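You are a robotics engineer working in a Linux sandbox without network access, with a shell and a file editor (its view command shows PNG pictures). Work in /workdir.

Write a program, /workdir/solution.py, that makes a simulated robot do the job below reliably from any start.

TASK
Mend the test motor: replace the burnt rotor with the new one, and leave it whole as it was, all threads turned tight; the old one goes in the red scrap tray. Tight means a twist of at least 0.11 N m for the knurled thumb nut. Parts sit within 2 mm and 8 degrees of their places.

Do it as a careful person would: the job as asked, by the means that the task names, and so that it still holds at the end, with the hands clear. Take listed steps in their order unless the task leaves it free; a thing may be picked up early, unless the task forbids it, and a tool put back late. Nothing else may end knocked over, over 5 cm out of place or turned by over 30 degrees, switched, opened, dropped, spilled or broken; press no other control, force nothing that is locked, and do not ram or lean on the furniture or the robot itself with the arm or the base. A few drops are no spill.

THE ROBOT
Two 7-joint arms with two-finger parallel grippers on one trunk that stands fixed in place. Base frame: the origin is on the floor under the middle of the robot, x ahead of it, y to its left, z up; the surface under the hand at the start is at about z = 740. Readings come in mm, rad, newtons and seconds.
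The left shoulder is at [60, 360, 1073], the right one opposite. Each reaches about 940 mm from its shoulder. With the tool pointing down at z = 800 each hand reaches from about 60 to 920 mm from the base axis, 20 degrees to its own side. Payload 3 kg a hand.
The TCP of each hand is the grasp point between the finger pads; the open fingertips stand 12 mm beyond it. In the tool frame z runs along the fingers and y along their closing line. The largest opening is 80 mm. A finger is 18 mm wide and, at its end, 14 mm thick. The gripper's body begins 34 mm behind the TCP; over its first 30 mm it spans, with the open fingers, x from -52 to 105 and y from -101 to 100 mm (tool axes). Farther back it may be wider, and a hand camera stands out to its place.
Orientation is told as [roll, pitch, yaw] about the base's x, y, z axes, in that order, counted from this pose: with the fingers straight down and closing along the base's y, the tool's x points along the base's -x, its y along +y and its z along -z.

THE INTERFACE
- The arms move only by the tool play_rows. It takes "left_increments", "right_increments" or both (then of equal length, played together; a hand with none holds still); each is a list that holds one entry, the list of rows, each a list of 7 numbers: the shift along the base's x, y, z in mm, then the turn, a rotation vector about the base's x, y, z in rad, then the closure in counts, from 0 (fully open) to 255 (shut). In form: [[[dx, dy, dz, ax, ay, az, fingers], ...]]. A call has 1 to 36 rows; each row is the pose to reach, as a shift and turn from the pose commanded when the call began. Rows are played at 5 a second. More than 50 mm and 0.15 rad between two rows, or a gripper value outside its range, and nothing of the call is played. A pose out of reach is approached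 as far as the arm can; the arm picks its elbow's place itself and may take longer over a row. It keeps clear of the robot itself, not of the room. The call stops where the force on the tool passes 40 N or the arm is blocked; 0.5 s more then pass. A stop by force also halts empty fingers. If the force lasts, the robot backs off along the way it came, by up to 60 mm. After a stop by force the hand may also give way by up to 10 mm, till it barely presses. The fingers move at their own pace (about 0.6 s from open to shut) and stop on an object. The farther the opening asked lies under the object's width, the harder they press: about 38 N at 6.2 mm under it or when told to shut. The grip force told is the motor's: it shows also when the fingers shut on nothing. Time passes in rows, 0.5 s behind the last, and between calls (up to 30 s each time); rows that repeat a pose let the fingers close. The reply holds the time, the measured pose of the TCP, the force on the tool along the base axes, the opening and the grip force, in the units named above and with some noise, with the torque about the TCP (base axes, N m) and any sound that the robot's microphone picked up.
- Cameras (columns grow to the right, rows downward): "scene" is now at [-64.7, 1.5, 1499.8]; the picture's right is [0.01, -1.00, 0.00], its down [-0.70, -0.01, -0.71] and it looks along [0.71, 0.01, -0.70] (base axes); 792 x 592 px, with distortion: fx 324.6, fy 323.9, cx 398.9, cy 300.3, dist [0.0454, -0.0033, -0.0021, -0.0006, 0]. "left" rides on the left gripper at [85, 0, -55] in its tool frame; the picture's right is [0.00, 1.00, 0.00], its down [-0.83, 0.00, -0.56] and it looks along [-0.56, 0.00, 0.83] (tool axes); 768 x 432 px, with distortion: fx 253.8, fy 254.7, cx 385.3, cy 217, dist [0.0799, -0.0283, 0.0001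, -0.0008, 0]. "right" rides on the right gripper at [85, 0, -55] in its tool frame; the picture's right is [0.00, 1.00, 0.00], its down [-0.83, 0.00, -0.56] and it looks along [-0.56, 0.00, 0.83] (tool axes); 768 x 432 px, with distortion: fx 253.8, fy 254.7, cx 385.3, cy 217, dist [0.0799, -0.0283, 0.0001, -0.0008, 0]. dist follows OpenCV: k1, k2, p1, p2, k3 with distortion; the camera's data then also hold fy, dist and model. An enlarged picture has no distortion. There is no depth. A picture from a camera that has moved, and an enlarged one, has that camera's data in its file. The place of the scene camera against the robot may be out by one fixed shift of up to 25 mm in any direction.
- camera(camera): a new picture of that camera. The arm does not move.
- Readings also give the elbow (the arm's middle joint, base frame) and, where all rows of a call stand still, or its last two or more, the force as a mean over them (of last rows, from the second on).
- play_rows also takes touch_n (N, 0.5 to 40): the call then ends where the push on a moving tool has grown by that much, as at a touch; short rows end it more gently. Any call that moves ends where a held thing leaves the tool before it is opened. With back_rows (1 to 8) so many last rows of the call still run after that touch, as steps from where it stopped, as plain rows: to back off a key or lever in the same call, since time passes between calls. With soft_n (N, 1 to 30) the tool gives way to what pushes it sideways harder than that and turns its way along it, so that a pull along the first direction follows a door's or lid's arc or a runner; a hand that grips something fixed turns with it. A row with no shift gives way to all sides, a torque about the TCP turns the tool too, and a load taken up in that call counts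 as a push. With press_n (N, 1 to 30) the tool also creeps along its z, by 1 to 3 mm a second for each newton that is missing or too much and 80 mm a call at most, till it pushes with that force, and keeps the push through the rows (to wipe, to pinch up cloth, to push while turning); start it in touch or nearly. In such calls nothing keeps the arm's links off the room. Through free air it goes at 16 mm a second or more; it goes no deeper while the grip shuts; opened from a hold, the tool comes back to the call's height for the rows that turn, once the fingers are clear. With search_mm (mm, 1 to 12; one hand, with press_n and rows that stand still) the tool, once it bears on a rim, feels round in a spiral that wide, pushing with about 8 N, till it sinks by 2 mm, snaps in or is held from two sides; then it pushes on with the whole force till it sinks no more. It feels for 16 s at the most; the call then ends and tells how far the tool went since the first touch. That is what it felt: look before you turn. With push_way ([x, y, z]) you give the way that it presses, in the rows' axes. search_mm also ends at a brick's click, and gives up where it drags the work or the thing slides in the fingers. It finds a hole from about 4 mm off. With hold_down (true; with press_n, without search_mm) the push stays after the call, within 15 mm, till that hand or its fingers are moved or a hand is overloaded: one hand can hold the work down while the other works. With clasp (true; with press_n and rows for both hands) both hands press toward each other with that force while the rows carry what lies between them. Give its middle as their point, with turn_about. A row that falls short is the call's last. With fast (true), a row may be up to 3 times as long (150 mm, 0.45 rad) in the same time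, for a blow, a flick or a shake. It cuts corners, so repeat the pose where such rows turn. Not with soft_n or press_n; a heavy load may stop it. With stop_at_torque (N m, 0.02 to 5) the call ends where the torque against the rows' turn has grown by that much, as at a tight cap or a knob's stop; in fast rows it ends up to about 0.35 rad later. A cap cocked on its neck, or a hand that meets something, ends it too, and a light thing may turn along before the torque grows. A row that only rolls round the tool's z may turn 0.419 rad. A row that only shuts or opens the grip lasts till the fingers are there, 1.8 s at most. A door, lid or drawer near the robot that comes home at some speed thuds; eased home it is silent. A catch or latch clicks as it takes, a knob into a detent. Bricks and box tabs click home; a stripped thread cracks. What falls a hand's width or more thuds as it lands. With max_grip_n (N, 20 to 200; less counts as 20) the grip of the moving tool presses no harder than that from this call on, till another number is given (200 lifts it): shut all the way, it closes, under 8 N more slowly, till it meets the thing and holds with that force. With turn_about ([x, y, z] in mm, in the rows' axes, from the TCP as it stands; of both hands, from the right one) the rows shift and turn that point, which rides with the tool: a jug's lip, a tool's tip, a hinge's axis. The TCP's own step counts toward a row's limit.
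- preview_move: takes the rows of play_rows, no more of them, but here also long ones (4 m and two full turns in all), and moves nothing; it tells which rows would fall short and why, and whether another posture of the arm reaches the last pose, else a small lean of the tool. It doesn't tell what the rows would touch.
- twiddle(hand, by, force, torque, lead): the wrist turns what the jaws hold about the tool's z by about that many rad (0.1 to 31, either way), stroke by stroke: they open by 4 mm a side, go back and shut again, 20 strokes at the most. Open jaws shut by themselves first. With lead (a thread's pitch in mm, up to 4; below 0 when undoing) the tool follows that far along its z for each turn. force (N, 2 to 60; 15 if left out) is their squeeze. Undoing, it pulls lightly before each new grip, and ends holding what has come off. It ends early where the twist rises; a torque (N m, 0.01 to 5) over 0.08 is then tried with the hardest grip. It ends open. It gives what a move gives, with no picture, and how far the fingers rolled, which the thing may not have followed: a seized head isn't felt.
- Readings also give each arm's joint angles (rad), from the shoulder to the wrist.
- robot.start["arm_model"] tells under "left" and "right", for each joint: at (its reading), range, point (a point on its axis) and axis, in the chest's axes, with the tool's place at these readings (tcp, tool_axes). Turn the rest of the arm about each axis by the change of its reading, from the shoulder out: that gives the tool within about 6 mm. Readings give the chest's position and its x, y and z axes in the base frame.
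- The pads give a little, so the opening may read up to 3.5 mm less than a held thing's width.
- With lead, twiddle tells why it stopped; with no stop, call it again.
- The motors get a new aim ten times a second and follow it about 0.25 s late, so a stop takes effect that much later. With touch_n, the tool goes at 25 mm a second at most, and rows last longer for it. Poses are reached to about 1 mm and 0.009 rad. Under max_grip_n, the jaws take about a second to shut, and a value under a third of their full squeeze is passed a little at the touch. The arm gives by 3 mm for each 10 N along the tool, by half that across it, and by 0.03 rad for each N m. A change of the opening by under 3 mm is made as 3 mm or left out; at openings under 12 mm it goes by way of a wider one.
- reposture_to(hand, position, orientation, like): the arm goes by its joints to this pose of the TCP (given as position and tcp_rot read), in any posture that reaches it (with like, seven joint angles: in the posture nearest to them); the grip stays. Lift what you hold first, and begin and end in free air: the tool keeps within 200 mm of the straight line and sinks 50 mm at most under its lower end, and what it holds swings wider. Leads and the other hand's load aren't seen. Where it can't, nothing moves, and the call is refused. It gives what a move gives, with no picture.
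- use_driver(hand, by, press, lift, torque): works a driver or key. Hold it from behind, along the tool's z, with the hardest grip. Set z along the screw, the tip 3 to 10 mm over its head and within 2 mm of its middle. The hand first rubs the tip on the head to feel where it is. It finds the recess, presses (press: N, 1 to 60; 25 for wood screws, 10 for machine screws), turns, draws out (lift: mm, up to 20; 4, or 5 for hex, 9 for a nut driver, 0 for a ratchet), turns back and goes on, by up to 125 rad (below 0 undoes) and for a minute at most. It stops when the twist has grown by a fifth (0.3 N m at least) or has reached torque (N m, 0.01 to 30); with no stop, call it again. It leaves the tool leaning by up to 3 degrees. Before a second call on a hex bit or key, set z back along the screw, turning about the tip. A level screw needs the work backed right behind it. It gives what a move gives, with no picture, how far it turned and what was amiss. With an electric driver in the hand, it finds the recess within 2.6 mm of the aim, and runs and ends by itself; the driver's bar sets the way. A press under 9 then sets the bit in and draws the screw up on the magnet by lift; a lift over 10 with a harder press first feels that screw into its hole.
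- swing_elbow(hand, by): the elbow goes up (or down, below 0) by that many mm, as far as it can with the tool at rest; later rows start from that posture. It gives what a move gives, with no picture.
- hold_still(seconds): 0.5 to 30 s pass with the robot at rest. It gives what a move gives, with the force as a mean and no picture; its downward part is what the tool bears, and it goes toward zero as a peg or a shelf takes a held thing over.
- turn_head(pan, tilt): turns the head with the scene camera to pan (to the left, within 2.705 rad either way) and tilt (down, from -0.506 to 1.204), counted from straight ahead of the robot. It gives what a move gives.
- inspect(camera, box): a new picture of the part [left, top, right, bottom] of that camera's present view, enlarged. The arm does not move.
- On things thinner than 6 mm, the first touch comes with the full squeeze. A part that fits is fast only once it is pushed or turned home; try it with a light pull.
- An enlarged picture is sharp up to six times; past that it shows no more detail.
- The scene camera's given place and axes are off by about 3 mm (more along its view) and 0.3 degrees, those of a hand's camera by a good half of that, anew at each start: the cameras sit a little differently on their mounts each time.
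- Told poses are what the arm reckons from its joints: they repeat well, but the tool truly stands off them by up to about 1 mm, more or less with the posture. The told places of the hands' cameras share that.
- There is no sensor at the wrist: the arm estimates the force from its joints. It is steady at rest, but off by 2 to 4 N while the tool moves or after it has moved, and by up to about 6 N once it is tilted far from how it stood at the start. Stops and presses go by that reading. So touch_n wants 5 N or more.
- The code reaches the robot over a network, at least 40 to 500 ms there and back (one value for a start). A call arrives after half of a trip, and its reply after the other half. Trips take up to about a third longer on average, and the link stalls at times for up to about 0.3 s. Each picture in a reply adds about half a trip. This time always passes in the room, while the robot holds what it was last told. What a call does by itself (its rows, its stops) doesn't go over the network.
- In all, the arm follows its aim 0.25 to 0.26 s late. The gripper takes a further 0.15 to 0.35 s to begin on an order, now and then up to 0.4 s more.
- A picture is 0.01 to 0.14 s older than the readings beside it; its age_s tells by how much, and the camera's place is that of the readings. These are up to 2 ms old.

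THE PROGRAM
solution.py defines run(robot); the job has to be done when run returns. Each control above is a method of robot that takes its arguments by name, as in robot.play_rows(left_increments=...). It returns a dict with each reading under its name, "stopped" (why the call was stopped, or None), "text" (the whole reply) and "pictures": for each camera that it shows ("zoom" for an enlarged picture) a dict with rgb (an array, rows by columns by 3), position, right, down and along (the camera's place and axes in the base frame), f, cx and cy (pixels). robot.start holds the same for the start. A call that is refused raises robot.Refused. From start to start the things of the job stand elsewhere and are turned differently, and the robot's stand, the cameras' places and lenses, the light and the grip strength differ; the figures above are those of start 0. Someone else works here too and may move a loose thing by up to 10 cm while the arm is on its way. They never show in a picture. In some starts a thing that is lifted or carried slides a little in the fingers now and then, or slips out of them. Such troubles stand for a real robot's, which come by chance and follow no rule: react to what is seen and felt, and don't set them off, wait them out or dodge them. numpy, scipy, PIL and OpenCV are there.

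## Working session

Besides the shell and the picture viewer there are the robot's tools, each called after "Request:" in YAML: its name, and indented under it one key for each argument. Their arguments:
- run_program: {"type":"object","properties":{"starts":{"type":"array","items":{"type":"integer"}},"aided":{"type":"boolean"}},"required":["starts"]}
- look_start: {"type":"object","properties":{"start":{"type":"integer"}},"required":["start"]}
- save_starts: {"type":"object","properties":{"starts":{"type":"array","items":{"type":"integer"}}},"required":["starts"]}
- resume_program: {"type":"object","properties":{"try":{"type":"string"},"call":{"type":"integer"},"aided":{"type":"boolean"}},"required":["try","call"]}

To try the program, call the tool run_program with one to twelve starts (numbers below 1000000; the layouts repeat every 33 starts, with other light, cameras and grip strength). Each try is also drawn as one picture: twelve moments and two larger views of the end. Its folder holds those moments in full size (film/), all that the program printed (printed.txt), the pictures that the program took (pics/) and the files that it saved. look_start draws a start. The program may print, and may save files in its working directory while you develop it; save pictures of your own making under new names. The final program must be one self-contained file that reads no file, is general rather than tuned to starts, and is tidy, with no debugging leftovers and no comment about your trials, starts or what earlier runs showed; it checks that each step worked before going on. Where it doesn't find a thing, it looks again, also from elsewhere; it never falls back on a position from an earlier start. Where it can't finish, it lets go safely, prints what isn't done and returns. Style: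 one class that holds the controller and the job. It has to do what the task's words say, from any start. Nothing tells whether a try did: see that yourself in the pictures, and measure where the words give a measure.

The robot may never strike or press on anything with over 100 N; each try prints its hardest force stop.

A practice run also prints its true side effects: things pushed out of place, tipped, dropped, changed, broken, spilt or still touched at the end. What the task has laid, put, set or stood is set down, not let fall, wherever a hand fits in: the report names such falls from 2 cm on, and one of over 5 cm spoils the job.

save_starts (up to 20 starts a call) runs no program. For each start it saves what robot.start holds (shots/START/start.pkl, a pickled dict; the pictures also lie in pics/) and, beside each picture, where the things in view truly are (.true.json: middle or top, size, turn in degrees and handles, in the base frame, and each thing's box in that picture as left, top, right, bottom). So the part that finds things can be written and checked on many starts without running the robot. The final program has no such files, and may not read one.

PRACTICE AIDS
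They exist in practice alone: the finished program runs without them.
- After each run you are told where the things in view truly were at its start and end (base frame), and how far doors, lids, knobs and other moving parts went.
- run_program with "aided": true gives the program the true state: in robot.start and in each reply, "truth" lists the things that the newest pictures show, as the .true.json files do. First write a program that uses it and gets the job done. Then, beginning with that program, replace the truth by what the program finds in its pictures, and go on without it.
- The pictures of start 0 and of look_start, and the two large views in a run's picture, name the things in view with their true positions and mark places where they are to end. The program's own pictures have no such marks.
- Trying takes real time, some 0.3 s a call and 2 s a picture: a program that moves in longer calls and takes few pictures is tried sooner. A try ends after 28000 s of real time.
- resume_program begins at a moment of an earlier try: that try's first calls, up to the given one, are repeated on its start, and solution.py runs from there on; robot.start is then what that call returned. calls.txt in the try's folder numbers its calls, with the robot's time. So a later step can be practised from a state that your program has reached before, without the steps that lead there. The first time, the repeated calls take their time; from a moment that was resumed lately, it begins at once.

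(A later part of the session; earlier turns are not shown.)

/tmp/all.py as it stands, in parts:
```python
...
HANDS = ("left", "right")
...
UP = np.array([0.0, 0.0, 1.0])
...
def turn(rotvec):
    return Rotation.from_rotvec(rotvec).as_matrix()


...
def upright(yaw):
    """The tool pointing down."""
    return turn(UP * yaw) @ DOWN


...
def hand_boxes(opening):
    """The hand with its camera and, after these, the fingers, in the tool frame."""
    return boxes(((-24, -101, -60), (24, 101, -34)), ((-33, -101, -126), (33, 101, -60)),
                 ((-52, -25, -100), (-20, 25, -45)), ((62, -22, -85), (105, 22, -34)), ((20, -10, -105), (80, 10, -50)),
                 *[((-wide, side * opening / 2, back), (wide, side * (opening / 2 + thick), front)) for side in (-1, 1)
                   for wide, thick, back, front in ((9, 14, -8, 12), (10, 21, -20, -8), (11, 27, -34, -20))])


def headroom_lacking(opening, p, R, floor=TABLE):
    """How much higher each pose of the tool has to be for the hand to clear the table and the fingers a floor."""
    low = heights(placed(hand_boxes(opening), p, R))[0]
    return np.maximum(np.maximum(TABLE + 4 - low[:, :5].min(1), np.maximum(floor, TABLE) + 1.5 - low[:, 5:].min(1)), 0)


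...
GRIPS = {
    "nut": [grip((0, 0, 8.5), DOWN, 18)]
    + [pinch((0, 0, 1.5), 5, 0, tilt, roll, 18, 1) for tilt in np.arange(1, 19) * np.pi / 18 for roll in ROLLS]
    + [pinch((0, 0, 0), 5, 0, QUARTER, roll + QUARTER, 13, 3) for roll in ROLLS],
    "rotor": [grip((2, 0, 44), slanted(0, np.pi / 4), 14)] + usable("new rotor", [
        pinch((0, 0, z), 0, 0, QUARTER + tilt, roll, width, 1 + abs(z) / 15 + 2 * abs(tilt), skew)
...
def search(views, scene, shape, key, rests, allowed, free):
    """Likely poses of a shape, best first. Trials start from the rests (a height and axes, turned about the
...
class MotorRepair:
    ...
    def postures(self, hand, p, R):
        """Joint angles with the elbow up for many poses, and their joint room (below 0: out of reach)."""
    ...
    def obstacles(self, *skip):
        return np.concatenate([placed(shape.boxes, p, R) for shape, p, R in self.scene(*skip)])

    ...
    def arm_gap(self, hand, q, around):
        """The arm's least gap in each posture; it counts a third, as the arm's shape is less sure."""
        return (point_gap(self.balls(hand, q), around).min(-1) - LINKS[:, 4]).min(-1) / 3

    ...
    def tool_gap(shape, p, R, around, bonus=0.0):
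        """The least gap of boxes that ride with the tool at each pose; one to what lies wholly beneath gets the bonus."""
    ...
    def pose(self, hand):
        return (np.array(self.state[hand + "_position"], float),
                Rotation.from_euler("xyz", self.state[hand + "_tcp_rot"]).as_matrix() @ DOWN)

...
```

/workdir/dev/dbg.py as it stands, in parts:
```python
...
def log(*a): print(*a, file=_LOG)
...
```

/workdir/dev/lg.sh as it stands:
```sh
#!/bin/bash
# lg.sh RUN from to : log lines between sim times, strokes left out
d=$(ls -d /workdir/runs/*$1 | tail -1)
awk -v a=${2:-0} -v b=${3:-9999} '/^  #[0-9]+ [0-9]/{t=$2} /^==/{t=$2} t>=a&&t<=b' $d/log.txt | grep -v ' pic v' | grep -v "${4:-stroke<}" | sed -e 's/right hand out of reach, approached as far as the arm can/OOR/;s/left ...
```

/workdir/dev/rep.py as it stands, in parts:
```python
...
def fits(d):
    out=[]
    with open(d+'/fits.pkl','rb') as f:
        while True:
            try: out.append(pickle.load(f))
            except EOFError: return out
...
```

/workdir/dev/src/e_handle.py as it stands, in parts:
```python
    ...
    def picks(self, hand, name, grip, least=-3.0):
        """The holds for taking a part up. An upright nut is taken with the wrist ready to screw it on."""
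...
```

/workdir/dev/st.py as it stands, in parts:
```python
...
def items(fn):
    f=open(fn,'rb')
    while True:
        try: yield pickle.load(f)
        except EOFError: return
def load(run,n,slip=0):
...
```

Request:
run_program:
  starts: [18,22,24,13,27,28,42,46,55,57]
  aided: true

```text
start 18: the program ran to its end; ended at 701 s after 338 calls; force stops 0; side effects: none; picture: runs/028_start18/film.png
truly, at the start (base frame, mm): motor frame middle [770.0, 30.0, 798.0], turned 90.0 degrees; field stator middle [770.0, 30.0, 793.0], turned 90.0 degrees; new rotor middle [675.0, -178.0, 754.0], turned 146.0 degrees; bearing bridge middle [770.0, 30.0, 827.0], turned 90.0 degrees; knurled thumb nut middle [770.0, -3.0, 848.0], turned 90.0 degrees; knurled thumb nut middle [770.0, 63.0, 848.0], turned 90.0 degrees; burnt rotor middle [770.0, 30.0, 798.0], turned 90.0 degrees; red scrap tray top [770.0, 255.0, 743.0], turned 90.0 degrees; leaflet middle [549.0, 128.0, 873.0], turned 82.0 degrees; red scrap tray middle [770.0, 255.0, 760.0], turned 90.0 degrees; rotor holder middle [770.0, -150.0, 748.0], turned 90.0 degrees
truly, at the end (base frame, mm): motor frame middle [770.0, 30.0, 798.0], turned 90.0 degrees; field stator middle [770.0, 30.0, 793.0], turned 90.0 degrees; new rotor middle [770.0, 30.0, 798.0], turned 173.0 degrees; bearing bridge middle [769.0, 30.0, 827.0], turned 89.0 degrees; knurled thumb nut middle [770.0, -3.0, 848.0], turned -145.0 degrees; knurled thumb nut middle [770.0, 63.0, 848.0], turned -157.0 degrees; burnt rotor middle [770.0, 255.0, 758.0], turned 175.0 degrees; red scrap tray top [770.0, 255.0, 743.0], turned 90.0 degrees; leaflet middle [549.0, 128.0, 873.0], turned 82.0 degrees; red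 scrap tray middle [770.0, 255.0, 760.0], turned 90.0 degrees
The motor is mended.
sim t 700.9 calls 338 pics 39 cpu 21

start 22: the program ran to its end; ended at 703 s after 300 calls; force stops 0; side effects: none; picture: runs/028_start22/film.png
truly, at the start (base frame, mm): motor frame middle [720.0, 80.0, 798.0], turned 90.0 degrees; field stator middle [720.0, 80.0, 793.0], turned 90.0 degrees; new rotor middle [651.0, 16.0, 754.0], turned 173.0 degrees; bearing bridge middle [720.0, 80.0, 827.0], turned 90.0 degrees; knurled thumb nut middle [720.0, 47.0, 848.0], turned 90.0 degrees; knurled thumb nut middle [720.0, 113.0, 848.0], turned 90.0 degrees; burnt rotor middle [720.0, 80.0, 798.0], turned 90.0 degrees; red scrap tray top [720.0, 305.0, 743.0], turned 90.0 degrees; leaflet middle [510.0, 38.0, 873.0], turned 89.0 degrees; rotor holder middle [720.0, -100.0, 748.0], turned 90.0 degrees; red scrap tray middle [720.0, 305.0, 760.0], turned 90.0 degrees
truly, at the end (base frame, mm): motor frame middle [720.0, 80.0, 798.0], turned 90.0 degrees; field stator middle [720.0, 81.0, 793.0], turned 89.0 degrees; new rotor middle [720.0, 81.0, 798.0], turned 133.0 degrees; bearing bridge middle [720.0, 81.0, 828.0], turned 90.0 degrees; knurled thumb nut middle [780.0, 107.0, 746.0], turned -115.0 degrees; knurled thumb nut middle [720.0, 113.0, 848.0], turned -162.0 degrees; burnt rotor middle [713.0, 307.0, 758.0], turned 179.0 degrees; red scrap tray top [720.0, 305.0, 743.0], turned 90.0 degrees; red scrap tray middle [720.0, 305.0, 760.0], turned 90.0 degrees
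Trouble at 348: the bridge has slipped from the fingers
Trouble at 559: the right nut has slipped from the fingers
Trouble at 571: the right nut lies where no hand can take it
Trouble at 598: the right nut lies where no hand can take it
Trouble at 626: the right nut lies where no hand can take it
Trouble at 655: the right nut lies where no hand can take it
Trouble at 684: the right nut lies where no hand can take it
Not done: tighten the right nut
sim t 703.4 calls 300 pics 54 cpu 125

start 24: the program ran to its end; ended at 742 s after 346 calls; force stops 0; side effects: none; picture: runs/028_start24/film.png
truly, at the start (base frame, mm): motor frame middle [720.0, 80.0, 798.0], turned 90.0 degrees; field stator middle [720.0, 80.0, 793.0], turned 90.0 degrees; new rotor middle [618.0, -128.0, 754.0], turned -104.0 degrees; bearing bridge middle [720.0, 80.0, 827.0], turned 90.0 degrees; knurled thumb nut middle [720.0, 47.0, 848.0], turned 90.0 degrees; knurled thumb nut middle [720.0, 113.0, 848.0], turned 90.0 degrees; burnt rotor middle [720.0, 80.0, 798.0], turned 90.0 degrees; red scrap tray top [720.0, 305.0, 743.0], turned 90.0 degrees; leaflet middle [496.0, 169.0, 873.0], turned 85.0 degrees; rotor holder middle [720.0, -100.0, 748.0], turned 90.0 degrees; red scrap tray middle [720.0, 305.0, 760.0], turned 90.0 degrees
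truly, at the end (base frame, mm): motor frame middle [720.0, 80.0, 798.0], turned 89.0 degrees; field stator middle [721.0, 80.0, 793.0], turned 91.0 degrees; new rotor middle [720.0, 80.0, 798.0], turned 148.0 degrees; bearing bridge middle [720.0, 79.0, 827.0], turned 89.0 degrees; knurled thumb nut middle [720.0, 47.0, 848.0], turned 132.0 degrees; knurled thumb nut middle [720.0, 113.0, 848.0], turned -41.0 degrees; burnt rotor middle [723.0, 304.0, 758.0], turned 0.0 degrees; red scrap tray top [720.0, 305.0, 743.0], turned 90.0 degrees; red scrap tray middle [720.0, 305.0, 760.0], turned 90.0 degrees; leaflet middle [496.0, 169.0, 873.0], turned 85.0 degrees
Trouble at 389: the left nut has slipped from the fingers
The motor is mended.
sim t 741.6 calls 346 pics 43 cpu 27

start 13: the program ran to its end; ended at 975 s after 386 calls; force stops 0; side effects: none; picture: runs/028_start13/film.png
truly, at the start (base frame, mm): motor frame middle [720.0, -70.0, 798.0], turned 90.0 degrees; field stator middle [720.0, -70.0, 793.0], turned 90.0 degrees; new rotor middle [810.0, -9.0, 754.0], turned -44.0 degrees; bearing bridge middle [720.0, -70.0, 827.0], turned 90.0 degrees; knurled thumb nut middle [720.0, -103.0, 848.0], turned 90.0 degrees; knurled thumb nut middle [720.0, -37.0, 848.0], turned 90.0 degrees; burnt rotor middle [720.0, -70.0, 798.0], turned 90.0 degrees; red scrap tray top [720.0, 155.0, 743.0], turned 90.0 degrees; leaflet middle [509.0, 23.0, 873.0], turned 82.0 degrees; rotor holder middle [720.0, -250.0, 748.0], turned 90.0 degrees; red scrap tray middle [720.0, 155.0, 760.0], turned 90.0 degrees
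truly, at the end (base frame, mm): motor frame middle [720.0, -70.0, 798.0], turned 89.0 degrees; field stator middle [719.0, -70.0, 793.0], turned 88.0 degrees; new rotor middle [720.0, -70.0, 798.0], turned 153.0 degrees; bearing bridge middle [720.0, -69.0, 827.0], turned 89.0 degrees; knurled thumb nut middle [720.0, -103.0, 848.0], turned -75.0 degrees; knurled thumb nut middle [720.0, -37.0, 848.0], turned -145.0 degrees; burnt rotor middle [732.0, 160.0, 758.0], turned -146.0 degrees; red scrap tray top [720.0, 155.0, 743.0], turned 90.0 degrees; rotor holder middle [720.0, -250.0, 748.0], turned 90.0 degrees
Trouble at 300: the burnt rotor is not where it was
Trouble at 369: the new rotor has slipped from the fingers
Trouble at 404: the new rotor has slipped from the fingers
Trouble at 680: the right nut has slipped from the fingers
The motor is mended.
sim t 975.0 calls 386 pics 57 cpu 70

start 27: the program ran to its end; ended at 723 s after 351 calls; force stops 0; side effects: none; picture: runs/028_start27/film.png
truly, at the start (base frame, mm): motor frame middle [720.0, -70.0, 798.0], turned 90.0 degrees; field stator middle [720.0, -70.0, 793.0], turned 90.0 degrees; new rotor middle [831.0, -136.0, 754.0], turned -71.0 degrees; bearing bridge middle [720.0, -70.0, 827.0], turned 90.0 degrees; knurled thumb nut middle [720.0, -103.0, 848.0], turned 90.0 degrees; knurled thumb nut middle [720.0, -37.0, 848.0], turned 90.0 degrees; burnt rotor middle [720.0, -70.0, 798.0], turned 90.0 degrees; red scrap tray top [720.0, 155.0, 743.0], turned 90.0 degrees; leaflet middle [494.0, -131.0, 873.0], turned 90.0 degrees; red scrap tray middle [720.0, 155.0, 760.0], turned 90.0 degrees; rotor holder middle [720.0, -250.0, 748.0], turned 90.0 degrees
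truly, at the end (base frame, mm): motor frame middle [720.0, -70.0, 798.0], turned 89.0 degrees; field stator middle [720.0, -69.0, 793.0], turned 89.0 degrees; new rotor middle [720.0, -70.0, 798.0], turned -161.0 degrees; bearing bridge middle [720.0, -69.0, 827.0], turned 90.0 degrees; knurled thumb nut middle [720.0, -103.0, 848.0], turned -113.0 degrees; knurled thumb nut middle [720.0, -37.0, 848.0], turned -139.0 degrees; burnt rotor middle [711.0, 166.0, 758.0], turned -62.0 degrees; red scrap tray top [720.0, 155.0, 743.0], turned 90.0 degrees; rotor holder middle [720.0, -250.0, 748.0], turned 90.0 degrees; leaflet middle [494.0, -131.0, 873.0], turned 90.0 degrees
Trouble at 260: the burnt rotor is not where it was
The motor is mended.
sim t 722.5 calls 351 pics 42 cpu 22

start 28: the program ran to its end; ended at 764 s after 310 calls; force stops 0; side effects: none; picture: runs/028_start28/film.png
truly, at the start (base frame, mm): motor frame middle [720.0, -70.0, 798.0], turned 90.0 degrees; field stator middle [720.0, -70.0, 793.0], turned 90.0 degrees; new rotor middle [643.0, -295.0, 754.0], turned -7.0 degrees; bearing bridge middle [720.0, -70.0, 827.0], turned 90.0 degrees; knurled thumb nut middle [720.0, -103.0, 848.0], turned 90.0 degrees; knurled thumb nut middle [720.0, -37.0, 848.0], turned 90.0 degrees; burnt rotor middle [720.0, -70.0, 798.0], turned 90.0 degrees; red scrap tray top [720.0, 155.0, 743.0], turned 90.0 degrees; leaflet middle [476.0, -201.0, 873.0], turned 88.0 degrees; red scrap tray middle [720.0, 155.0, 760.0], turned 90.0 degrees; rotor holder middle [720.0, -250.0, 748.0], turned 90.0 degrees
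truly, at the end (base frame, mm): motor frame middle [720.0, -70.0, 798.0], turned 90.0 degrees; field stator middle [719.0, -70.0, 793.0], turned 92.0 degrees; new rotor middle [720.0, -70.0, 798.0], turned -178.0 degrees; bearing bridge middle [720.0, -70.0, 827.0], turned 90.0 degrees; knurled thumb nut middle [720.0, -103.0, 848.0], turned -50.0 degrees; knurled thumb nut middle [720.0, -37.0, 848.0], turned -139.0 degrees; burnt rotor middle [712.0, 169.0, 758.0], turned -62.0 degrees; red scrap tray top [720.0, 155.0, 743.0], turned 90.0 degrees; leaflet middle [476.0, -201.0, 873.0], turned 88.0 degrees; rotor holder middle [720.0, -250.0, 748.0], turned 90.0 degrees
Trouble at 302: the burnt rotor is not where it was
The motor is mended.
sim t 763.6 calls 310 pics 43 cpu 22

start 42: the program ran to its end; ended at 749 s after 342 calls; force stops 0; side effects: none; picture: runs/028_start42/film.png
truly, at the start (base frame, mm): motor frame middle [720.0, -70.0, 798.0], turned 90.0 degrees; field stator middle [720.0, -70.0, 793.0], turned 90.0 degrees; new rotor middle [756.0, 47.0, 754.0], turned 57.0 degrees; bearing bridge middle [720.0, -70.0, 827.0], turned 90.0 degrees; knurled thumb nut middle [720.0, -103.0, 848.0], turned 90.0 degrees; knurled thumb nut middle [720.0, -37.0, 848.0], turned 90.0 degrees; burnt rotor middle [720.0, -70.0, 798.0], turned 90.0 degrees; red scrap tray top [720.0, 155.0, 743.0], turned 90.0 degrees; leaflet middle [505.0, 28.0, 873.0], turned 86.0 degrees; rotor holder middle [720.0, -250.0, 748.0], turned 90.0 degrees; red scrap tray middle [720.0, 155.0, 760.0], turned 90.0 degrees
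truly, at the end (base frame, mm): motor frame middle [720.0, -70.0, 798.0], turned 89.0 degrees; field stator middle [721.0, -70.0, 793.0], turned 90.0 degrees; new rotor middle [720.0, -70.0, 798.0], turned -180.0 degrees; bearing bridge middle [720.0, -69.0, 827.0], turned 90.0 degrees; knurled thumb nut middle [720.0, -103.0, 848.0], turned -112.0 degrees; knurled thumb nut middle [720.0, -37.0, 848.0], turned -130.0 degrees; burnt rotor middle [703.0, 193.0, 758.0], turned -68.0 degrees; red scrap tray top [720.0, 155.0, 743.0], turned 90.0 degrees; rotor holder middle [720.0, -250.0, 748.0], turned 90.0 degrees
Trouble at 276: the burnt rotor is not where it was
The motor is mended.
sim t 748.5 calls 342 pics 42 cpu 26

start 46: the program ran to its end; ended at 1060 s after 431 calls; force stops 0; side effects: none; picture: runs/028_start46/film.png
truly, at the start (base frame, mm): motor frame middle [720.0, -70.0, 798.0], turned 90.0 degrees; field stator middle [720.0, -70.0, 793.0], turned 90.0 degrees; new rotor middle [810.0, -9.0, 754.0], turned -44.0 degrees; bearing bridge middle [720.0, -70.0, 827.0], turned 90.0 degrees; knurled thumb nut middle [720.0, -103.0, 848.0], turned 90.0 degrees; knurled thumb nut middle [720.0, -37.0, 848.0], turned 90.0 degrees; burnt rotor middle [720.0, -70.0, 798.0], turned 90.0 degrees; red scrap tray top [720.0, 155.0, 743.0], turned 90.0 degrees; rotor holder middle [720.0, -250.0, 748.0], turned 90.0 degrees; leaflet middle [509.0, 23.0, 873.0], turned 82.0 degrees; red scrap tray middle [720.0, 155.0, 760.0], turned 90.0 degrees
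truly, at the end (base frame, mm): motor frame middle [720.0, -70.0, 798.0], turned 90.0 degrees; field stator middle [720.0, -71.0, 793.0], turned 89.0 degrees; new rotor middle [720.0, -70.0, 798.0], turned 175.0 degrees; bearing bridge middle [720.0, -71.0, 827.0], turned 89.0 degrees; knurled thumb nut middle [720.0, -103.0, 848.0], turned -127.0 degrees; knurled thumb nut middle [720.0, -37.0, 848.0], turned -173.0 degrees; burnt rotor middle [743.0, 168.0, 758.0], turned -150.0 degrees; red scrap tray top [720.0, 155.0, 743.0], turned 90.0 degrees; rotor holder middle [720.0, -250.0, 748.0], turned 90.0 degrees
Trouble at 251: the bridge has slipped from the fingers
Trouble at 335: the burnt rotor is not where it was
Trouble at 501: the bridge has not gone home
Trouble at 774: the right nut could not be turned
Trouble at 785: the right nut is not where it was
The motor is mended.
sim t 1059.3 calls 431 pics 66 cpu 62

start 55: the program ran to its end; ended at 791 s after 359 calls; force stops 0; side effects: none; picture: runs/028_start55/film.png
truly, at the start (base frame, mm): motor frame middle [720.0, 80.0, 798.0], turned 90.0 degrees; field stator middle [720.0, 80.0, 793.0], turned 90.0 degrees; new rotor middle [651.0, 16.0, 754.0], turned 173.0 degrees; bearing bridge middle [720.0, 80.0, 827.0], turned 90.0 degrees; knurled thumb nut middle [720.0, 47.0, 848.0], turned 90.0 degrees; knurled thumb nut middle [720.0, 113.0, 848.0], turned 90.0 degrees; burnt rotor middle [720.0, 80.0, 798.0], turned 90.0 degrees; red scrap tray top [720.0, 305.0, 743.0], turned 90.0 degrees; leaflet middle [510.0, 38.0, 873.0], turned 89.0 degrees; rotor holder middle [720.0, -100.0, 748.0], turned 90.0 degrees; red scrap tray middle [720.0, 305.0, 760.0], turned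 90.0 degrees
truly, at the end (base frame, mm): motor frame middle [720.0, 80.0, 798.0], turned 90.0 degrees; field stator middle [720.0, 80.0, 793.0], turned 89.0 degrees; new rotor middle [720.0, 80.0, 798.0], turned 149.0 degrees; bearing bridge middle [719.0, 81.0, 827.0], turned 90.0 degrees; knurled thumb nut middle [720.0, 47.0, 848.0], turned -106.0 degrees; knurled thumb nut middle [720.0, 113.0, 848.0], turned -157.0 degrees; burnt rotor middle [722.0, 306.0, 758.0], turned -1.0 degrees; red scrap tray top [720.0, 305.0, 743.0], turned 90.0 degrees; red scrap tray middle [720.0, 305.0, 760.0], turned 90.0 degrees
The motor is mended.
sim t 790.5 calls 359 pics 39 cpu 24

start 57: the program ran to its end; ended at 823 s after 373 calls; force stops 0; side effects: none; picture: runs/028_start57/film.png
truly, at the start (base frame, mm): motor frame middle [720.0, 80.0, 798.0], turned 90.0 degrees; field stator middle [720.0, 80.0, 793.0], turned 90.0 degrees; new rotor middle [618.0, -128.0, 754.0], turned -104.0 degrees; bearing bridge middle [720.0, 80.0, 827.0], turned 90.0 degrees; knurled thumb nut middle [720.0, 47.0, 848.0], turned 90.0 degrees; knurled thumb nut middle [720.0, 113.0, 848.0], turned 90.0 degrees; burnt rotor middle [720.0, 80.0, 798.0], turned 90.0 degrees; red scrap tray top [720.0, 305.0, 743.0], turned 90.0 degrees; leaflet middle [496.0, 169.0, 873.0], turned 85.0 degrees; rotor holder middle [720.0, -100.0, 748.0], turned 90.0 degrees; red scrap tray middle [720.0, 305.0, 760.0], turned 90.0 degrees
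truly, at the end (base frame, mm): motor frame middle [720.0, 80.0, 798.0], turned 90.0 degrees; field stator middle [720.0, 80.0, 793.0], turned 89.0 degrees; new rotor middle [720.0, 80.0, 798.0], turned 29.0 degrees; bearing bridge middle [720.0, 80.0, 827.0], turned 89.0 degrees; knurled thumb nut middle [720.0, 47.0, 848.0], turned -119.0 degrees; knurled thumb nut middle [720.0, 113.0, 848.0], turned -156.0 degrees; burnt rotor middle [721.0, 306.0, 758.0], turned 179.0 degrees; red scrap tray top [720.0, 305.0, 743.0], turned 90.0 degrees; red scrap tray middle [720.0, 305.0, 760.0], turned 90.0 degrees; leaflet middle [496.0, 169.0, 873.0], turned 85.0 degrees
Trouble at 119: the left nut has slipped from the fingers
Trouble at 332: the new rotor is not where it was
Trouble at 390: the new rotor has slipped from the fingers
The motor is mended.
sim t 823.2 calls 373 pics 51 cpu 38
```

```bash
cd /workdir/dev; W=200 ./lg.sh 028_start22 520 600 | grep -v 'spot ' | head -50; cat st.py; cat badmap.py | head -50
```

```text
 #242 520.8 twist<stroke l 7 [718.3,114.0,861.2] [-0.004,0.0,0.253] F [0.1,-2.1,3.0] w 16.5 41.5 -0.175 0.522 
 twist 0.02 after 1.2 sum 42.5
 #245 526.1 twist<stroke l 7 [718.3,114.2,861.2] [-0.004,-0.002,0.386] F [1.5,-1.9,3.6] w 16.8 40.9 -0.204 0.641 
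 twist 0.03 after 1.1 sum 42.5
 #248 531.8 twist<stroke l 7 [718.8,114.8,861.1] [-0.007,-0.002,0.522] F [0.5,-0.9,2.7] w 16.5 41.1 -0.237 0.757 
 twist 0.35 after 0.9 sum 42.5
 #251 537.0 twist<stroke l 6 [718.8,114.6,861.0] [-0.005,0.003,0.65] F [-0.6,-1.1,3.3] w 16.5 41.7 -0.243 0.88 
 twist 0.03 after 0.8 sum 42.5
 #254 542.0 twist<stroke l 7 [718.8,114.4,861.0] [-0.005,0.004,0.258] F [-0.3,-2.5,3.9] w 16.8 41.2 -0.182 0.518 
 twist 0.13 after 1.2 sum 42.5
 #257 545.8 jaws<release l 1 [718.5,114.6,860.6] [-0.002,0.005,1.459] F [0.2,0.3,1.1] w 26.7 0.0 -0.387 1.62 
 #258 547.2 release<screw_on l 4 [718.5,115.2,911.0] [-0.002,0.005,1.459] F [1.6,-0.7,-0.5] w 26.7 0.2 -0.408 1.637 
 fit116 see_motor motor q 0.79 at [719. 82.4 739.6] z [-0. 0. 1.] moved [-0. 0.5 -0.4] [-0. -0. 0.] ERR [-1. 2.4 -0.4] tilt 0
 fit117 look left nut q 0.82 at [719.6 115.1 846.9] z [ 0. -0. 1.] moved [ 0.8 -0.2 -1.2] [0. 0. 0.] ERR [-0.4 2.1 -1.1] tilt 0
== 547.2 screw_on right nut cpu 27
 pick left right nut cost 0.0 [0. 0. 8.5] [ 0. 0. -1.]
 #260 548.6 travel<pick l swing_elbow [718.5,115.1,910.6] [0.0,0.005,1.459] F [1.2,-0.6,0.0] w 26.7 0.0 -0.271 1.696 ['OOR: row 1']
 #261 550.6 travel<pick l 7 [839.7,240.3,806.9] [-0.002,0.0,0.52] F [0.2,-0.6,1.8] w 29.6 0.0 -0.094 0.637 
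 fit118 look right nut q 0.74 at [839. 239.9 748.4] z [ 0. -0.01 1. ] moved [-0.8 -0.2 0.5] [ 0.01 0. -0.01] ERR [-1. -0.1 2.4] tilt 0
 #263 551.8 pick<pick l 1 [839.2,240.7,786.4] [0.0,0.0,0.524] F [-0.4,-0.9,0.5] w 29.6 0.1 -0.093 0.641 
 #264 553.5 feel<pick l 6 [838.7,240.4,757.4] [0.0,0.0,0.524] F [0.0,-0.4,0.1] w 29.6 0.0 -0.091 0.642 
 #265 555.0 jaws<shut l 1 [838.8,240.3,757.6] [0.0,0.0,0.524] F [0.0,-0.6,0.1] w 16.8 40.9 -0.091 0.642 
 #266 556.3 pick<pick l 4 [838.7,240.1,787.4] [0.0,0.0,0.524] F [-2.1,-1.9,0.0] w 16.8 40.8 -0.093 0.642 
 #267 559.4 travel<start_thread l 15 [739.1,81.7,881.2] [0.002,-0.001,1.231] F [0.4,-0.2,0.5] w 0.0 32.4 -0.199 1.534 ['heard: thud','stopped in row 13 (left hand): the held thing left the tool; the c
!! TROUBLE the right nut has slipped from the fingers
 #268 560.6 jaws<tidy_up l 1 [739.1,81.4,881.3] [0.002,0.0,1.229] F [-0.1,-0.8,0.0] w 29.9 0.1 -0.199 1.531 
 #269 562.3 travel<lookout l 5 [738.5,153.9,940.3] [-0.002,0.349,1.571] F [1.0,-1.1,-0.6] w 29.9 0.1 -0.117 1.503 
 #271 564.5 travel<lookout l 7 [655.6,228.1,939.9] [0.003,0.702,2.099] F [0.9,0.0,0.5] w 29.9 0.1 0.002 1.234 
 #273 571.0 travel<lookout l 7 [779.4,192.7,847.3] [0.005,0.695,1.572] F [0.3,-1.7,1.8] w 29.9 0.0 -0.002 1.141 
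== 571.0 screw_on right nut cpu 36
!! TROUBLE the right nut lies where no hand can take it
 #275 587.3 travel<lookout l 3 [779.8,180.3,939.0] [-0.001,0.349,1.571] F [-0.3,0.0,1.6] w 29.9 0.1 -0.18 1.471 
 #277 589.5 travel<lookout l 7 [695.4,253.3,939.5] [0.0,0.703,2.092] F [0.3,-0.9,1.1] w 29.9 0.1 -0.072 1.255 
 #279 597.5 travel<lookout l 17 [780.0,108.5,846.8] [0.002,-0.005,0.524] F [0.7,0.2,1.0] w 29.9 0.0 -0.168 0.792 
== 597.5 screw_on right nut cpu 54
!! TROUBLE the right nut lies where no hand can take it
"""load(run, fitno) -> stand-in controller in the state of a real run just after that fit"""
import sys; _a=sys.argv; sys.argv=['x']; exec(open('/workdir/dev/fake.py').read().split("if __name__")[0]); sys.argv=_a
V=True; T0=time.time()
def items(fn):
    f=open(fn,'rb')
    while True:
        try: yield pickle.load(f)
        except EOFError: return
def load(run,n,slip=0):
    global F
    d=glob.glob('/workdir/runs/*'+run)[-1]; st=int(run.split('start')[1])
    rec=next(r for r in items(d+'/fits.pkl') if r['n']==n)
    F=Fake(st%33,slip,0); W={k:(p,R) for k,p,R in rec['scene']}; W[rec['name']]=squared(rec['name'],rec['res']) if rec['name'] in SEATS else rec['res']
    F.W=dict(W); F.gap={k:0. for k in NUTS if k in W and W[k][0][2]>840}
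    l=[x[3] for x in items(d+'/log.pkl') if x[3]['t']<=rec['t']][-1]
    F.st.update({k:v for k,v in l.items() if k not in ('truth',)})
    j=Blind(F); j.state=F.st; j.things=dict(W); j.missing={}; j.laid={'burnt rotor'}
    for h in HANDS: j.reset_aim(h); j.opening[h]=j.width(h); j.cameras[h].mat=0
    return j
exec(open('/workdir/dev/st.py').read()); V=False
for kd in _a[1:]:
  for st,name,q,R in pickle.load(open('/tmp/bad_%s.pkl'%kd,'rb')):
    F=Fake(st,0,0); j=Blind(F); j.things={k:v for k,v in F.W.items() if k not in SEATS}; j.missing={}; m=j.things['motor'][0]
    if 'nut' in name: j.things.update({k:F.W[k] for k in('bridge',)})
    j.things[name]=(q,R)
    behind=compose(inverse(j.things['leaflet']),(q,R))[0][0]
    if behind<0: continue
    P=[(p.mark,h,g.cost) for g in GRIPS[kd] for h in HANDS for p in j.picks(h,name,g)[:1]]
    try: p,sp=j.next_move(name,[j.seat(name)],[g for g in GRIPS[kind(name)] if g.cost<1]); res='mark %.1f'%p.mark
    except RuntimeError: res='NONE'
    print(kd,st,q[:2].round(),(q-m).round(),'up',R[2].round(1),'axis',R[:,2].round(1),'from leaflet %.0f'%behind,'picks',len(P),'%.1f'%max(P)[0] if P else '',res,flush=True)
```

View /workdir/runs/028_start22/film.png

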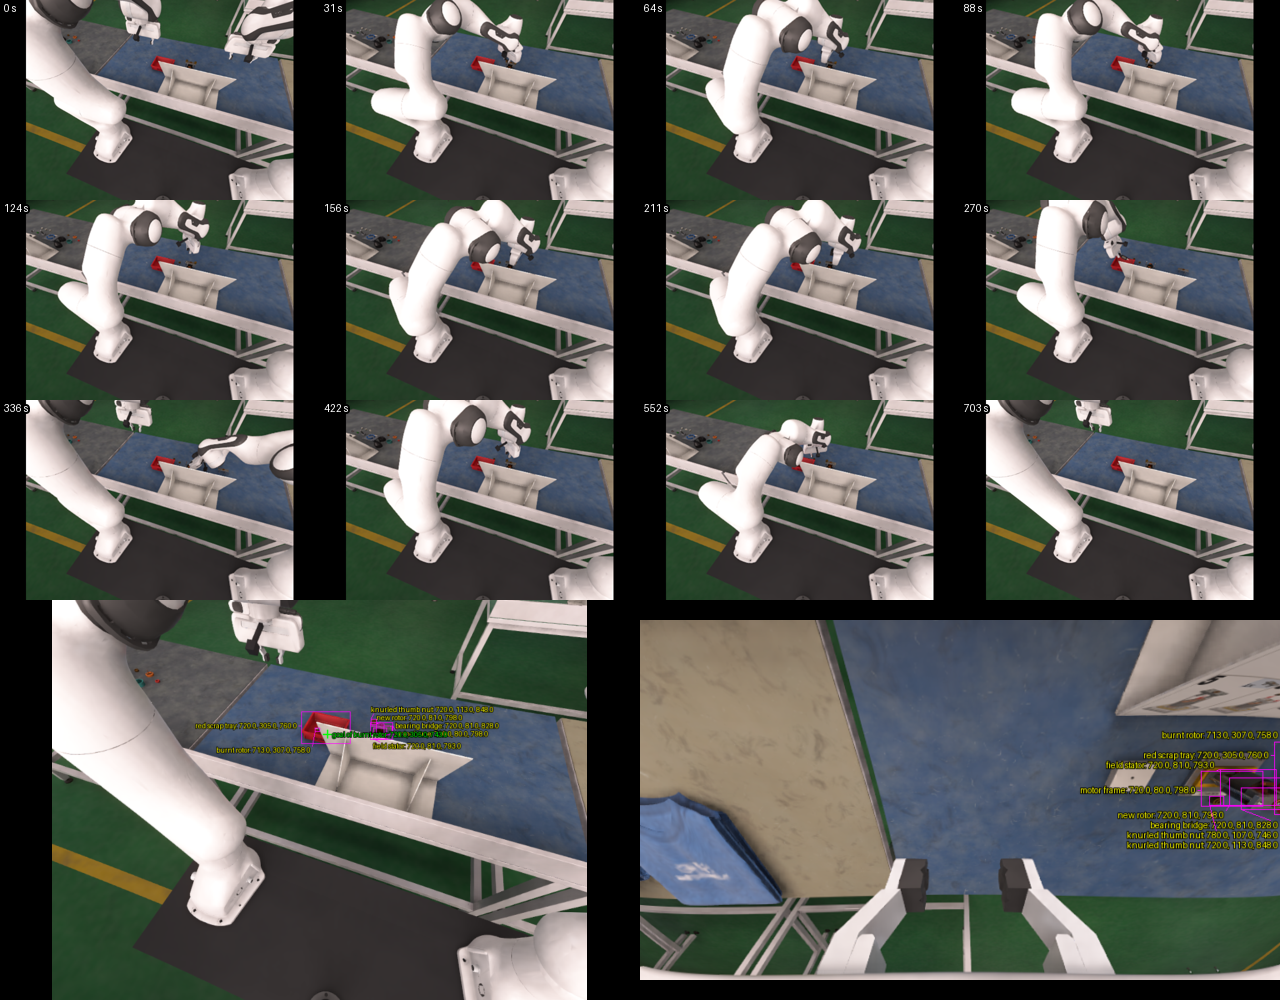

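```bash
cd /workdir/dev; W=220 ./lg.sh 028_start22 570 600 | grep 'spot ' | awk '$5>0.5' | head; cat > /tmp/q.py <<'E'
exec(open('/workdir/dev/st.py').read())
import sys
d=glob.glob('/workdir/runs/028_start22')[-1]
recs=[r for r in items(d+'/fits.pkl') if 569<r['t']<575]
r=max(recs[-16:],key=lambda r:r['q']); print(r['n'],r['q'],r['res'],r['truth'])
j=load('028_start22',r['n'])
name='right nut'
print({k:v[0].round(1) for k,v in j.things.items()}); print(j.things[name][1])
for g in GRIPS['nut']:
  for h in HANDS:
    P=j.picks(h,name,g,-8)
    if P: print(h,g.cost,g.pose[1][:,2].round(2),len(P),P[0].mark,P[0].tool[1][:,2].round(2),P[0].shift)
E
OMP_NUM_THREADS=1 python /tmp/q.py
```

```text
 fit140 spot right nut q 0.42 at [779.9 107.8 748.6] z [ 0. 0.01 -1. ] moved [-0.2 0.7 1.8] [-0.08 -0.02 0.02] ERR [-0.1 0.8 2.6] tilt 180
 fit141 spot right nut q 0.42 at [779.9 107.3 746.5] z [ 0. -0. -1.] moved [ 0. -0.6 -0. ] [-0. -0. -0.01] ERR [-0.1 0.3 0.5] tilt 180
 fit142 spot right nut q 0.41 at [780.1 107.4 747.6] z [ 0.05 -0.03 -1. ] moved [0. 0.1 0. ] [0.04 0.12 0.02] ERR [0.1 0.4 1.6] tilt 180
 fit143 spot right nut q 0.43 at [779.9 107.3 746.5] z [ 0. -0. -1.] moved [-0.3 -0.1 -0. ] [-0. -0. -0.01] ERR [-0.1 0.3 0.5] tilt 180
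 fit144 spot right nut q 0.18 at [781.8 106.2 747. ] z [-0.94 0.27 -0.19] moved [ 0.6 -1.4 -0.4] [-0. -0.1 -0.06] ERR [ 1.8 -0.8 1. ] tilt 180
 fit145 spot right nut q 0.23 at [781.4 106.6 748.8] z [-0.93 0.36 -0. ] moved [-0.4 0.5 0. ] [-0. -0. -0.09] ERR [ 1.4 -0.4 2.8] tilt 180
 fit146 spot right nut q 0.19 at [780.5 106.1 749.1] z [-0.48 0.79 -0.39] moved [-0.3 -1.1 1.7] [-0.2 -0.15 -0.07] ERR [ 0.5 -0.9 3.1] tilt 180
 fit147 spot right nut q 0.25 at [781. 106. 748.8] z [-0.54 0.84 -0. ] moved [ 0.5 -0.1 0. ] [-0. -0. 0.02] ERR [ 1. -1. 2.8] tilt 180
 fit148 spot right nut q 0.42 at [780.3 106.9 746.4] z [ 0.08 -0.05 -1. ] moved [0.5 0.1 0.3] [0.06 0.12 0.01] ERR [ 0.3 -0.1 0.4] tilt 180
 fit149 spot right nut q 0.43 at [779.9 107.3 746.5] z [ 0. -0. -1.] moved [-0.5 0.4 -0. ] [-0. -0. -0.02] ERR [-0.1 0.3 0.5] tilt 180
149 0.425467852678832 (array([779.9, 107.3, 746.5]), array([[ 1., -0.,  0.],
       [-0., -1., -0.],
       [ 0.,  0., -1.]])) {'name': 'knurled thumb nut', 'centre': [780.0, 107.0, 746.0], 'size': [18.0, 18.0, 13.0], 'yaw': -115.0, 'tilt': 180, 'foot_top_z': [740.0, 753.0]}
{'table': array([  0.,   0., 740.]), 'leaflet': array([609.7,  36.3, 740.1]), 'tray': array([720. , 306. , 739.9]), 'base': array([721.1,  79.9, 740. ]), 'motor': array([719. ,  82.4, 739.6]), 'holder': array([ 721.1, -100.7,  740.1]), 'burnt rotor': array([712.4, 301. , 757.2]), 'new rotor': array([719. ,  82.3, 791.8]), 'bridge': array([719.1,  82.3, 841.5]), 'left nut': array([719.6, 115.1, 846.9]), 'right nut': array([779.9, 107.3, 746.5])}
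[[ 1.  0. -0.]
 [ 0. -1. -0.]
 [ 0.  0. -1.]]
left 1.0 [-0.3  0.   0.9] 1 -6.530981169201544 [-0.2 -0.3 -0.9] [ 0.  -0.   6.1]
left 1.0 [-0.2  0.   1. ] 3 -4.476190891305568 [-0.2 -0.  -1. ] [ 0.  -0.   4.9]
```

```bash
cd /workdir/dev; cat > /tmp/q.py <<'E'
exec(open('/workdir/dev/st.py').read())
j=load('028_start22',149)
name='right nut'; p0=j.things[name][0]; around=j.obstacles(name)
for hand in HANDS:
 for yaw in (0,np.pi):
  for lean in (0,0.1,0.2,0.3,0.4,0.5):
   for dy in (-0.26,0,0.26):
    R=turn(UP*dy)@turn([0,lean,0])@upright(yaw)
    p=p0-R[:,2]*5; p=p+UP*headroom_lacking(30,p[None],R[None])[0]
    tg=j.tool_gap(hand_boxes(30),p[None],R[None],around,10.)[0]
    q,room=j.postures(hand,p[None],R[None])
    if tg>-3: print(hand,yaw>0,lean,dy,'tool %.1f'%tg,'arm %.1f'%(3*j.arm_gap(hand,q,around)[0]),'room %.2f'%room[0],q[0].round(2))
print(j.arms['left']['range'])
E
OMP_NUM_THREADS=1 python /tmp/q.py; cat dropmap.py
```

```text
left True 0.3 0 tool 0.3 arm -42.6 room -1.00 [ 0.3  1.5  0.   0.6  0.1  1.6 -2.8]
left True 0.4 -0.26 tool -2.3 arm -60.5 room -1.00 [ 0.3  1.6  0.   0.6  0.   2.  -3.1]
left True 0.4 0 tool 0.4 arm -21.3 room -1.00 [ 0.3  1.4  0.   0.6  0.1  1.8 -2.8]
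left True 0.4 0.26 tool -2.4 arm -6.6 room -1.00 [ 0.3  1.4  0.   0.6  0.2  1.7 -2.6]
left True 0.5 -0.26 tool 13.9 arm -64.7 room -1.00 [ 0.3  2.2  0.   0.6  0.1  3.  -3. ]
left True 0.5 0 tool 14.0 arm -60.2 room -1.00 [ 0.3  2.   0.   0.6  0.3  2.7 -2.6]
left True 0.5 0.26 tool 14.0 arm -71.0 room -1.00 [ 0.2  1.8  0.   0.6  0.3  2.3 -2.5]
right True 0.3 0 tool 0.3 arm -55.8 room -1.00 [ 0.5  2.2  0.   0.6  0.4  2.9 -2.3]
right True 0.4 -0.26 tool -2.3 arm -69.7 room -1.00 [ 0.4  2.2  0.   0.6  0.7  2.8 -1.8]
right True 0.4 0 tool 0.4 arm -77.9 room -1.00 [ 0.4  2.5  0.   0.6  1.3  3.1 -1.4]
right True 0.4 0.26 tool -2.4 arm -80.4 room -1.00 [ 0.3  2.5  0.   0.6  1.5  3.2 -1.2]
right True 0.5 -0.26 tool 13.9 arm -75.6 room -1.00 [ 0.4  2.5  0.   0.6  1.4  2.9 -1.2]
right True 0.5 0 tool 14.0 arm -60.4 room -1.00 [ 0.5  2.7  0.   0.6  2.2  3.1 -0.6]
right True 0.5 0.26 tool 14.0 arm -71.8 room -1.00 [ 0.5  2.6  0.   0.6  2.3  3.2 -0.6]
[[-2.9  2.9]
 [-1.7  1.7]
 [-2.9  2.9]
 [ 0.1  3. ]
 [-2.9  2.9]
 [-0.6  3.1]
 [-3.6  2.1]]
exec(open('/workdir/dev/st.py').read()); V=False
name=_a[1]; N=int(_a[2]); rng=np.random.default_rng(5); bad=[]
for i in range(N):
    st=int(rng.integers(33)); F=Fake(st,0,0); j=Blind(F); j.things={k:v for k,v in F.W.items() if k not in SEATS}; j.missing={}
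    if 'nut' in name: j.things.update({k:F.W[k] for k in('bridge',)})
    rests=[r for r,_ in RESTS[kind(name)]]; k=rng.integers(len(rests)); r=rests[k]; m=j.things['motor'][0]
    while True:
        R=turn(UP*rng.uniform(0,6.3))@r; q=np.append(m[:2]+rng.normal(0,70,2),740+foot(SHAPES[name],r))
        if 'nut' in name and (abs(q-m)[:2]<(44,57)).all(): q[2]+=8
        if box_gap(placed(SHAPES[name].boxes,q+UP*.3,R),j.obstacles('table')).min()>0: break
    j.things[name]=(q,R); t=time.time()
    try: p,sp=j.next_move(name,[j.seat(name)],[g for g in GRIPS[kind(name)] if g.cost<1]); res='mark %.1f'%p.mark
    except RuntimeError: res='NONE'; bad.append((st,name,q,R))
    if res=='NONE' or p.mark<0: print(i,'layout',st,'rest',k,(q-m).round(),'axis',R[:,2 if k or 'rotor' in name else 1],'leaflet',(j.things['leaflet'][0]-m)[:2].round(),res,round(time.time()-t),flush=True)
print(name,'none',len(bad),'of',N); pickle.dump(bad,open('/tmp/bad_%s.pkl'%kind(name),'wb'))
```

```bash
cd /workdir/dev; cat slips.py; cat > land.py <<'E'
"""where slipped parts were let go and where they landed, relative to the motor"""
import sys,glob,re,numpy as np
for no in sys.argv[1:]:
  for d in sorted(glob.glob('/workdir/runs/%s_start*'%no)):
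    try: L=open(d+'/log.txt').read().split('\n')
    except FileNotFoundError: continue
    m=None
    for i,l in enumerate(L):
        g=re.search(r'fit\d+ \S+ (whole|motor) q (\S+) at \[(.*?)\]',l)
        if g and float(g[2])>.5: m=np.array(g[3].split(),float)
        g=re.search(r'TROUBLE the (.*) has slipped',l)
        if g:
            prev=next(x for x in L[i::-1] if re.match(r'  #\d+ \d',x)); p=np.array(re.search(r'\[(.*?)\]',prev)[1].split(','),float)
            best=None
            for x in L[i:]:
                if x.startswith('=='): break
                h=re.search(r'spot %s q (\S+) at \[(.*?)\] z \[(.*?)\].*ERR \[(.*?)\] tilt (\S+)'%g[1],x)
                if h and (best is None or float(h[1])>float(best[1])): best=h
            print(d[-11:].strip('/s'),g[1].split()[-1],prev.split()[2][:22],'from',(p-m).round(),'to',(np.array(best[2].split(),float)-m).round() if best else None,best[5] if best else '')
E
python land.py 015 016 019 026 027 028
```

```text
import glob,re,sys
for d in sorted(sum((glob.glob('/workdir/runs/%s_*'%a) for a in sys.argv[1:]),[])):
    L=open(d+'/log.txt').read().split('\n')
    for i,l in enumerate(L):
        if l.startswith('!! TROUBLE') and ('slipped' in l or 'not where' in l):
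            name=re.match(r'!! TROUBLE the (.*?) (has|is) ',l)[1]
            calls=[x for x in L[:i] if re.match(r'  #\d+ \d',x)]
            m=re.match(r'  #\d+ (\S+) (\S+) (\w) (\S+) (\[.*?\])',calls[-1]); m0=re.search(r'(\[.*?\])',calls[-2])
            nxt=next((k for k in range(i+1,len(L)) if L[k].startswith('==')),len(L))
            sp=[x for x in L[i:nxt] if 'spot '+name in x]
            best=max(sp,key=lambda x:float(x.split(' q ')[1][:4])) if sp else ''
            b=re.search(r'q (\S+) at (\[.*?\]).*?(tilt \S+|$)',best)
            print(d[-11:],'SLIP' if 'slipped' in l else 'lost',name,m[1],m[2],re.sub(r'\.\d','',m0[1]+m[5]),'->',b and re.sub(r' +',' ',' '.join(b.groups())))
015_start1 bridge travel<bring from [  10. -123.  147.] to None 
015_start2 nut travel<bring from [ -40. -260.  146.] to None 
015_start2 nut travel<bring from [  70. -165.  145.] to None 
015_start2 rotor travel<bring from [   3. -361.   52.] to None 
015_start2 nut travel<screw_on from [ -41. -266.  109.] to None 
015_start2 nut travel<screw_on from [ -1. -37. 144.] to None 
016_start1 rotor travel<bring from [ -81. -288.   48.] to [ -78. -242.   16.] 90
016_start1 rotor travel<bring from [ -92. -253.   62.] to [ -92. -234.   14.] 90
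016_start2 bridge travel<bring from [  30. -280.   62.] to [  29. -281.   32.] 0
016_start2 rotor pick<pick from [-100. -393.   46.] to [ -67. -374.   12.] 90
019_start6 rotor pick<pick from [  42. -370.   46.] to [  44. -334.   13.] 90
026_start11 bridge travel<bring from [  87. -252.  146.] to [  77. -221.   32.] 0
026_start16 bridge travel<bring from [  71. -280.   64.] to [  71. -280.   32.] 0
026_start16 rotor pick<pick from [-90. 414.  47.] to [-112.  379.   15.] 90
026_start17 bridge travel<bring from [  46. -137.  146.] to [ -50. -107.   14.] 83
026_start17 bridge pick<pick from [ -76. -105.   47.] to [ -60. -108.   11.] 83
026_start2 rotor travel<bring from [ -44. -258.   70.] to [  -7. -205.   14.] 90
026_start5 rotor pick<pick from [-106.  -29.   48.] to [-114.  -18.   14.] 90
026_start8 nut travel<bring from [121. 270.  45.] to [120. 269.   7.] 0
027_start18 nut travel<bring from [-24. 361.  46.] to None 
027_start19 rotor pick<pick from [ -1.   2. 162.] to [-4.  1.  5.] 1
027_start24 nut travel<bring from [ 88.  98. 140.] to [ 59. 102.   6.] 180
027_start24 rotor pick<pick from [ -98. -210.   46.] to [-102. -211.   12.] 90
027_start5 nut travel<bring from [-59. 100.  80.] to [-61. 100.   6.] 0
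028_start13 rotor travel<bring from [ -72. -201.   93.] to [ -93. -193.   14.] 90
028_start13 rotor pick<pick from [ -56. -217.   49.] to [ -84. -194.   15.] 90
028_start13 nut travel<start_thread from [ 11. -50. 142.] to [ 30. -76.   7.] 0
028_start22 bridge pick<pick from [  91. -260.   61.] to [  91. -260.   31.] 0
028_start22 nut travel<start_thread from [ 20.  -1. 142.] to [62. 25.  6.] 180
028_start24 nut pick<pick from [90. 97. 48.] to [ 84. 100.   8.] 0
028_start46 bridge pick<pick from [  1.   1. 135.] to [  0.  -1. 101.] 0
028_start57 nut travel<bring from [ 92. 100.  44.] to [92. 98.  7.] 0
028_start57 rotor travel<bring from [-163. -255.  133.] to [-131. -264.   13.] 90
```

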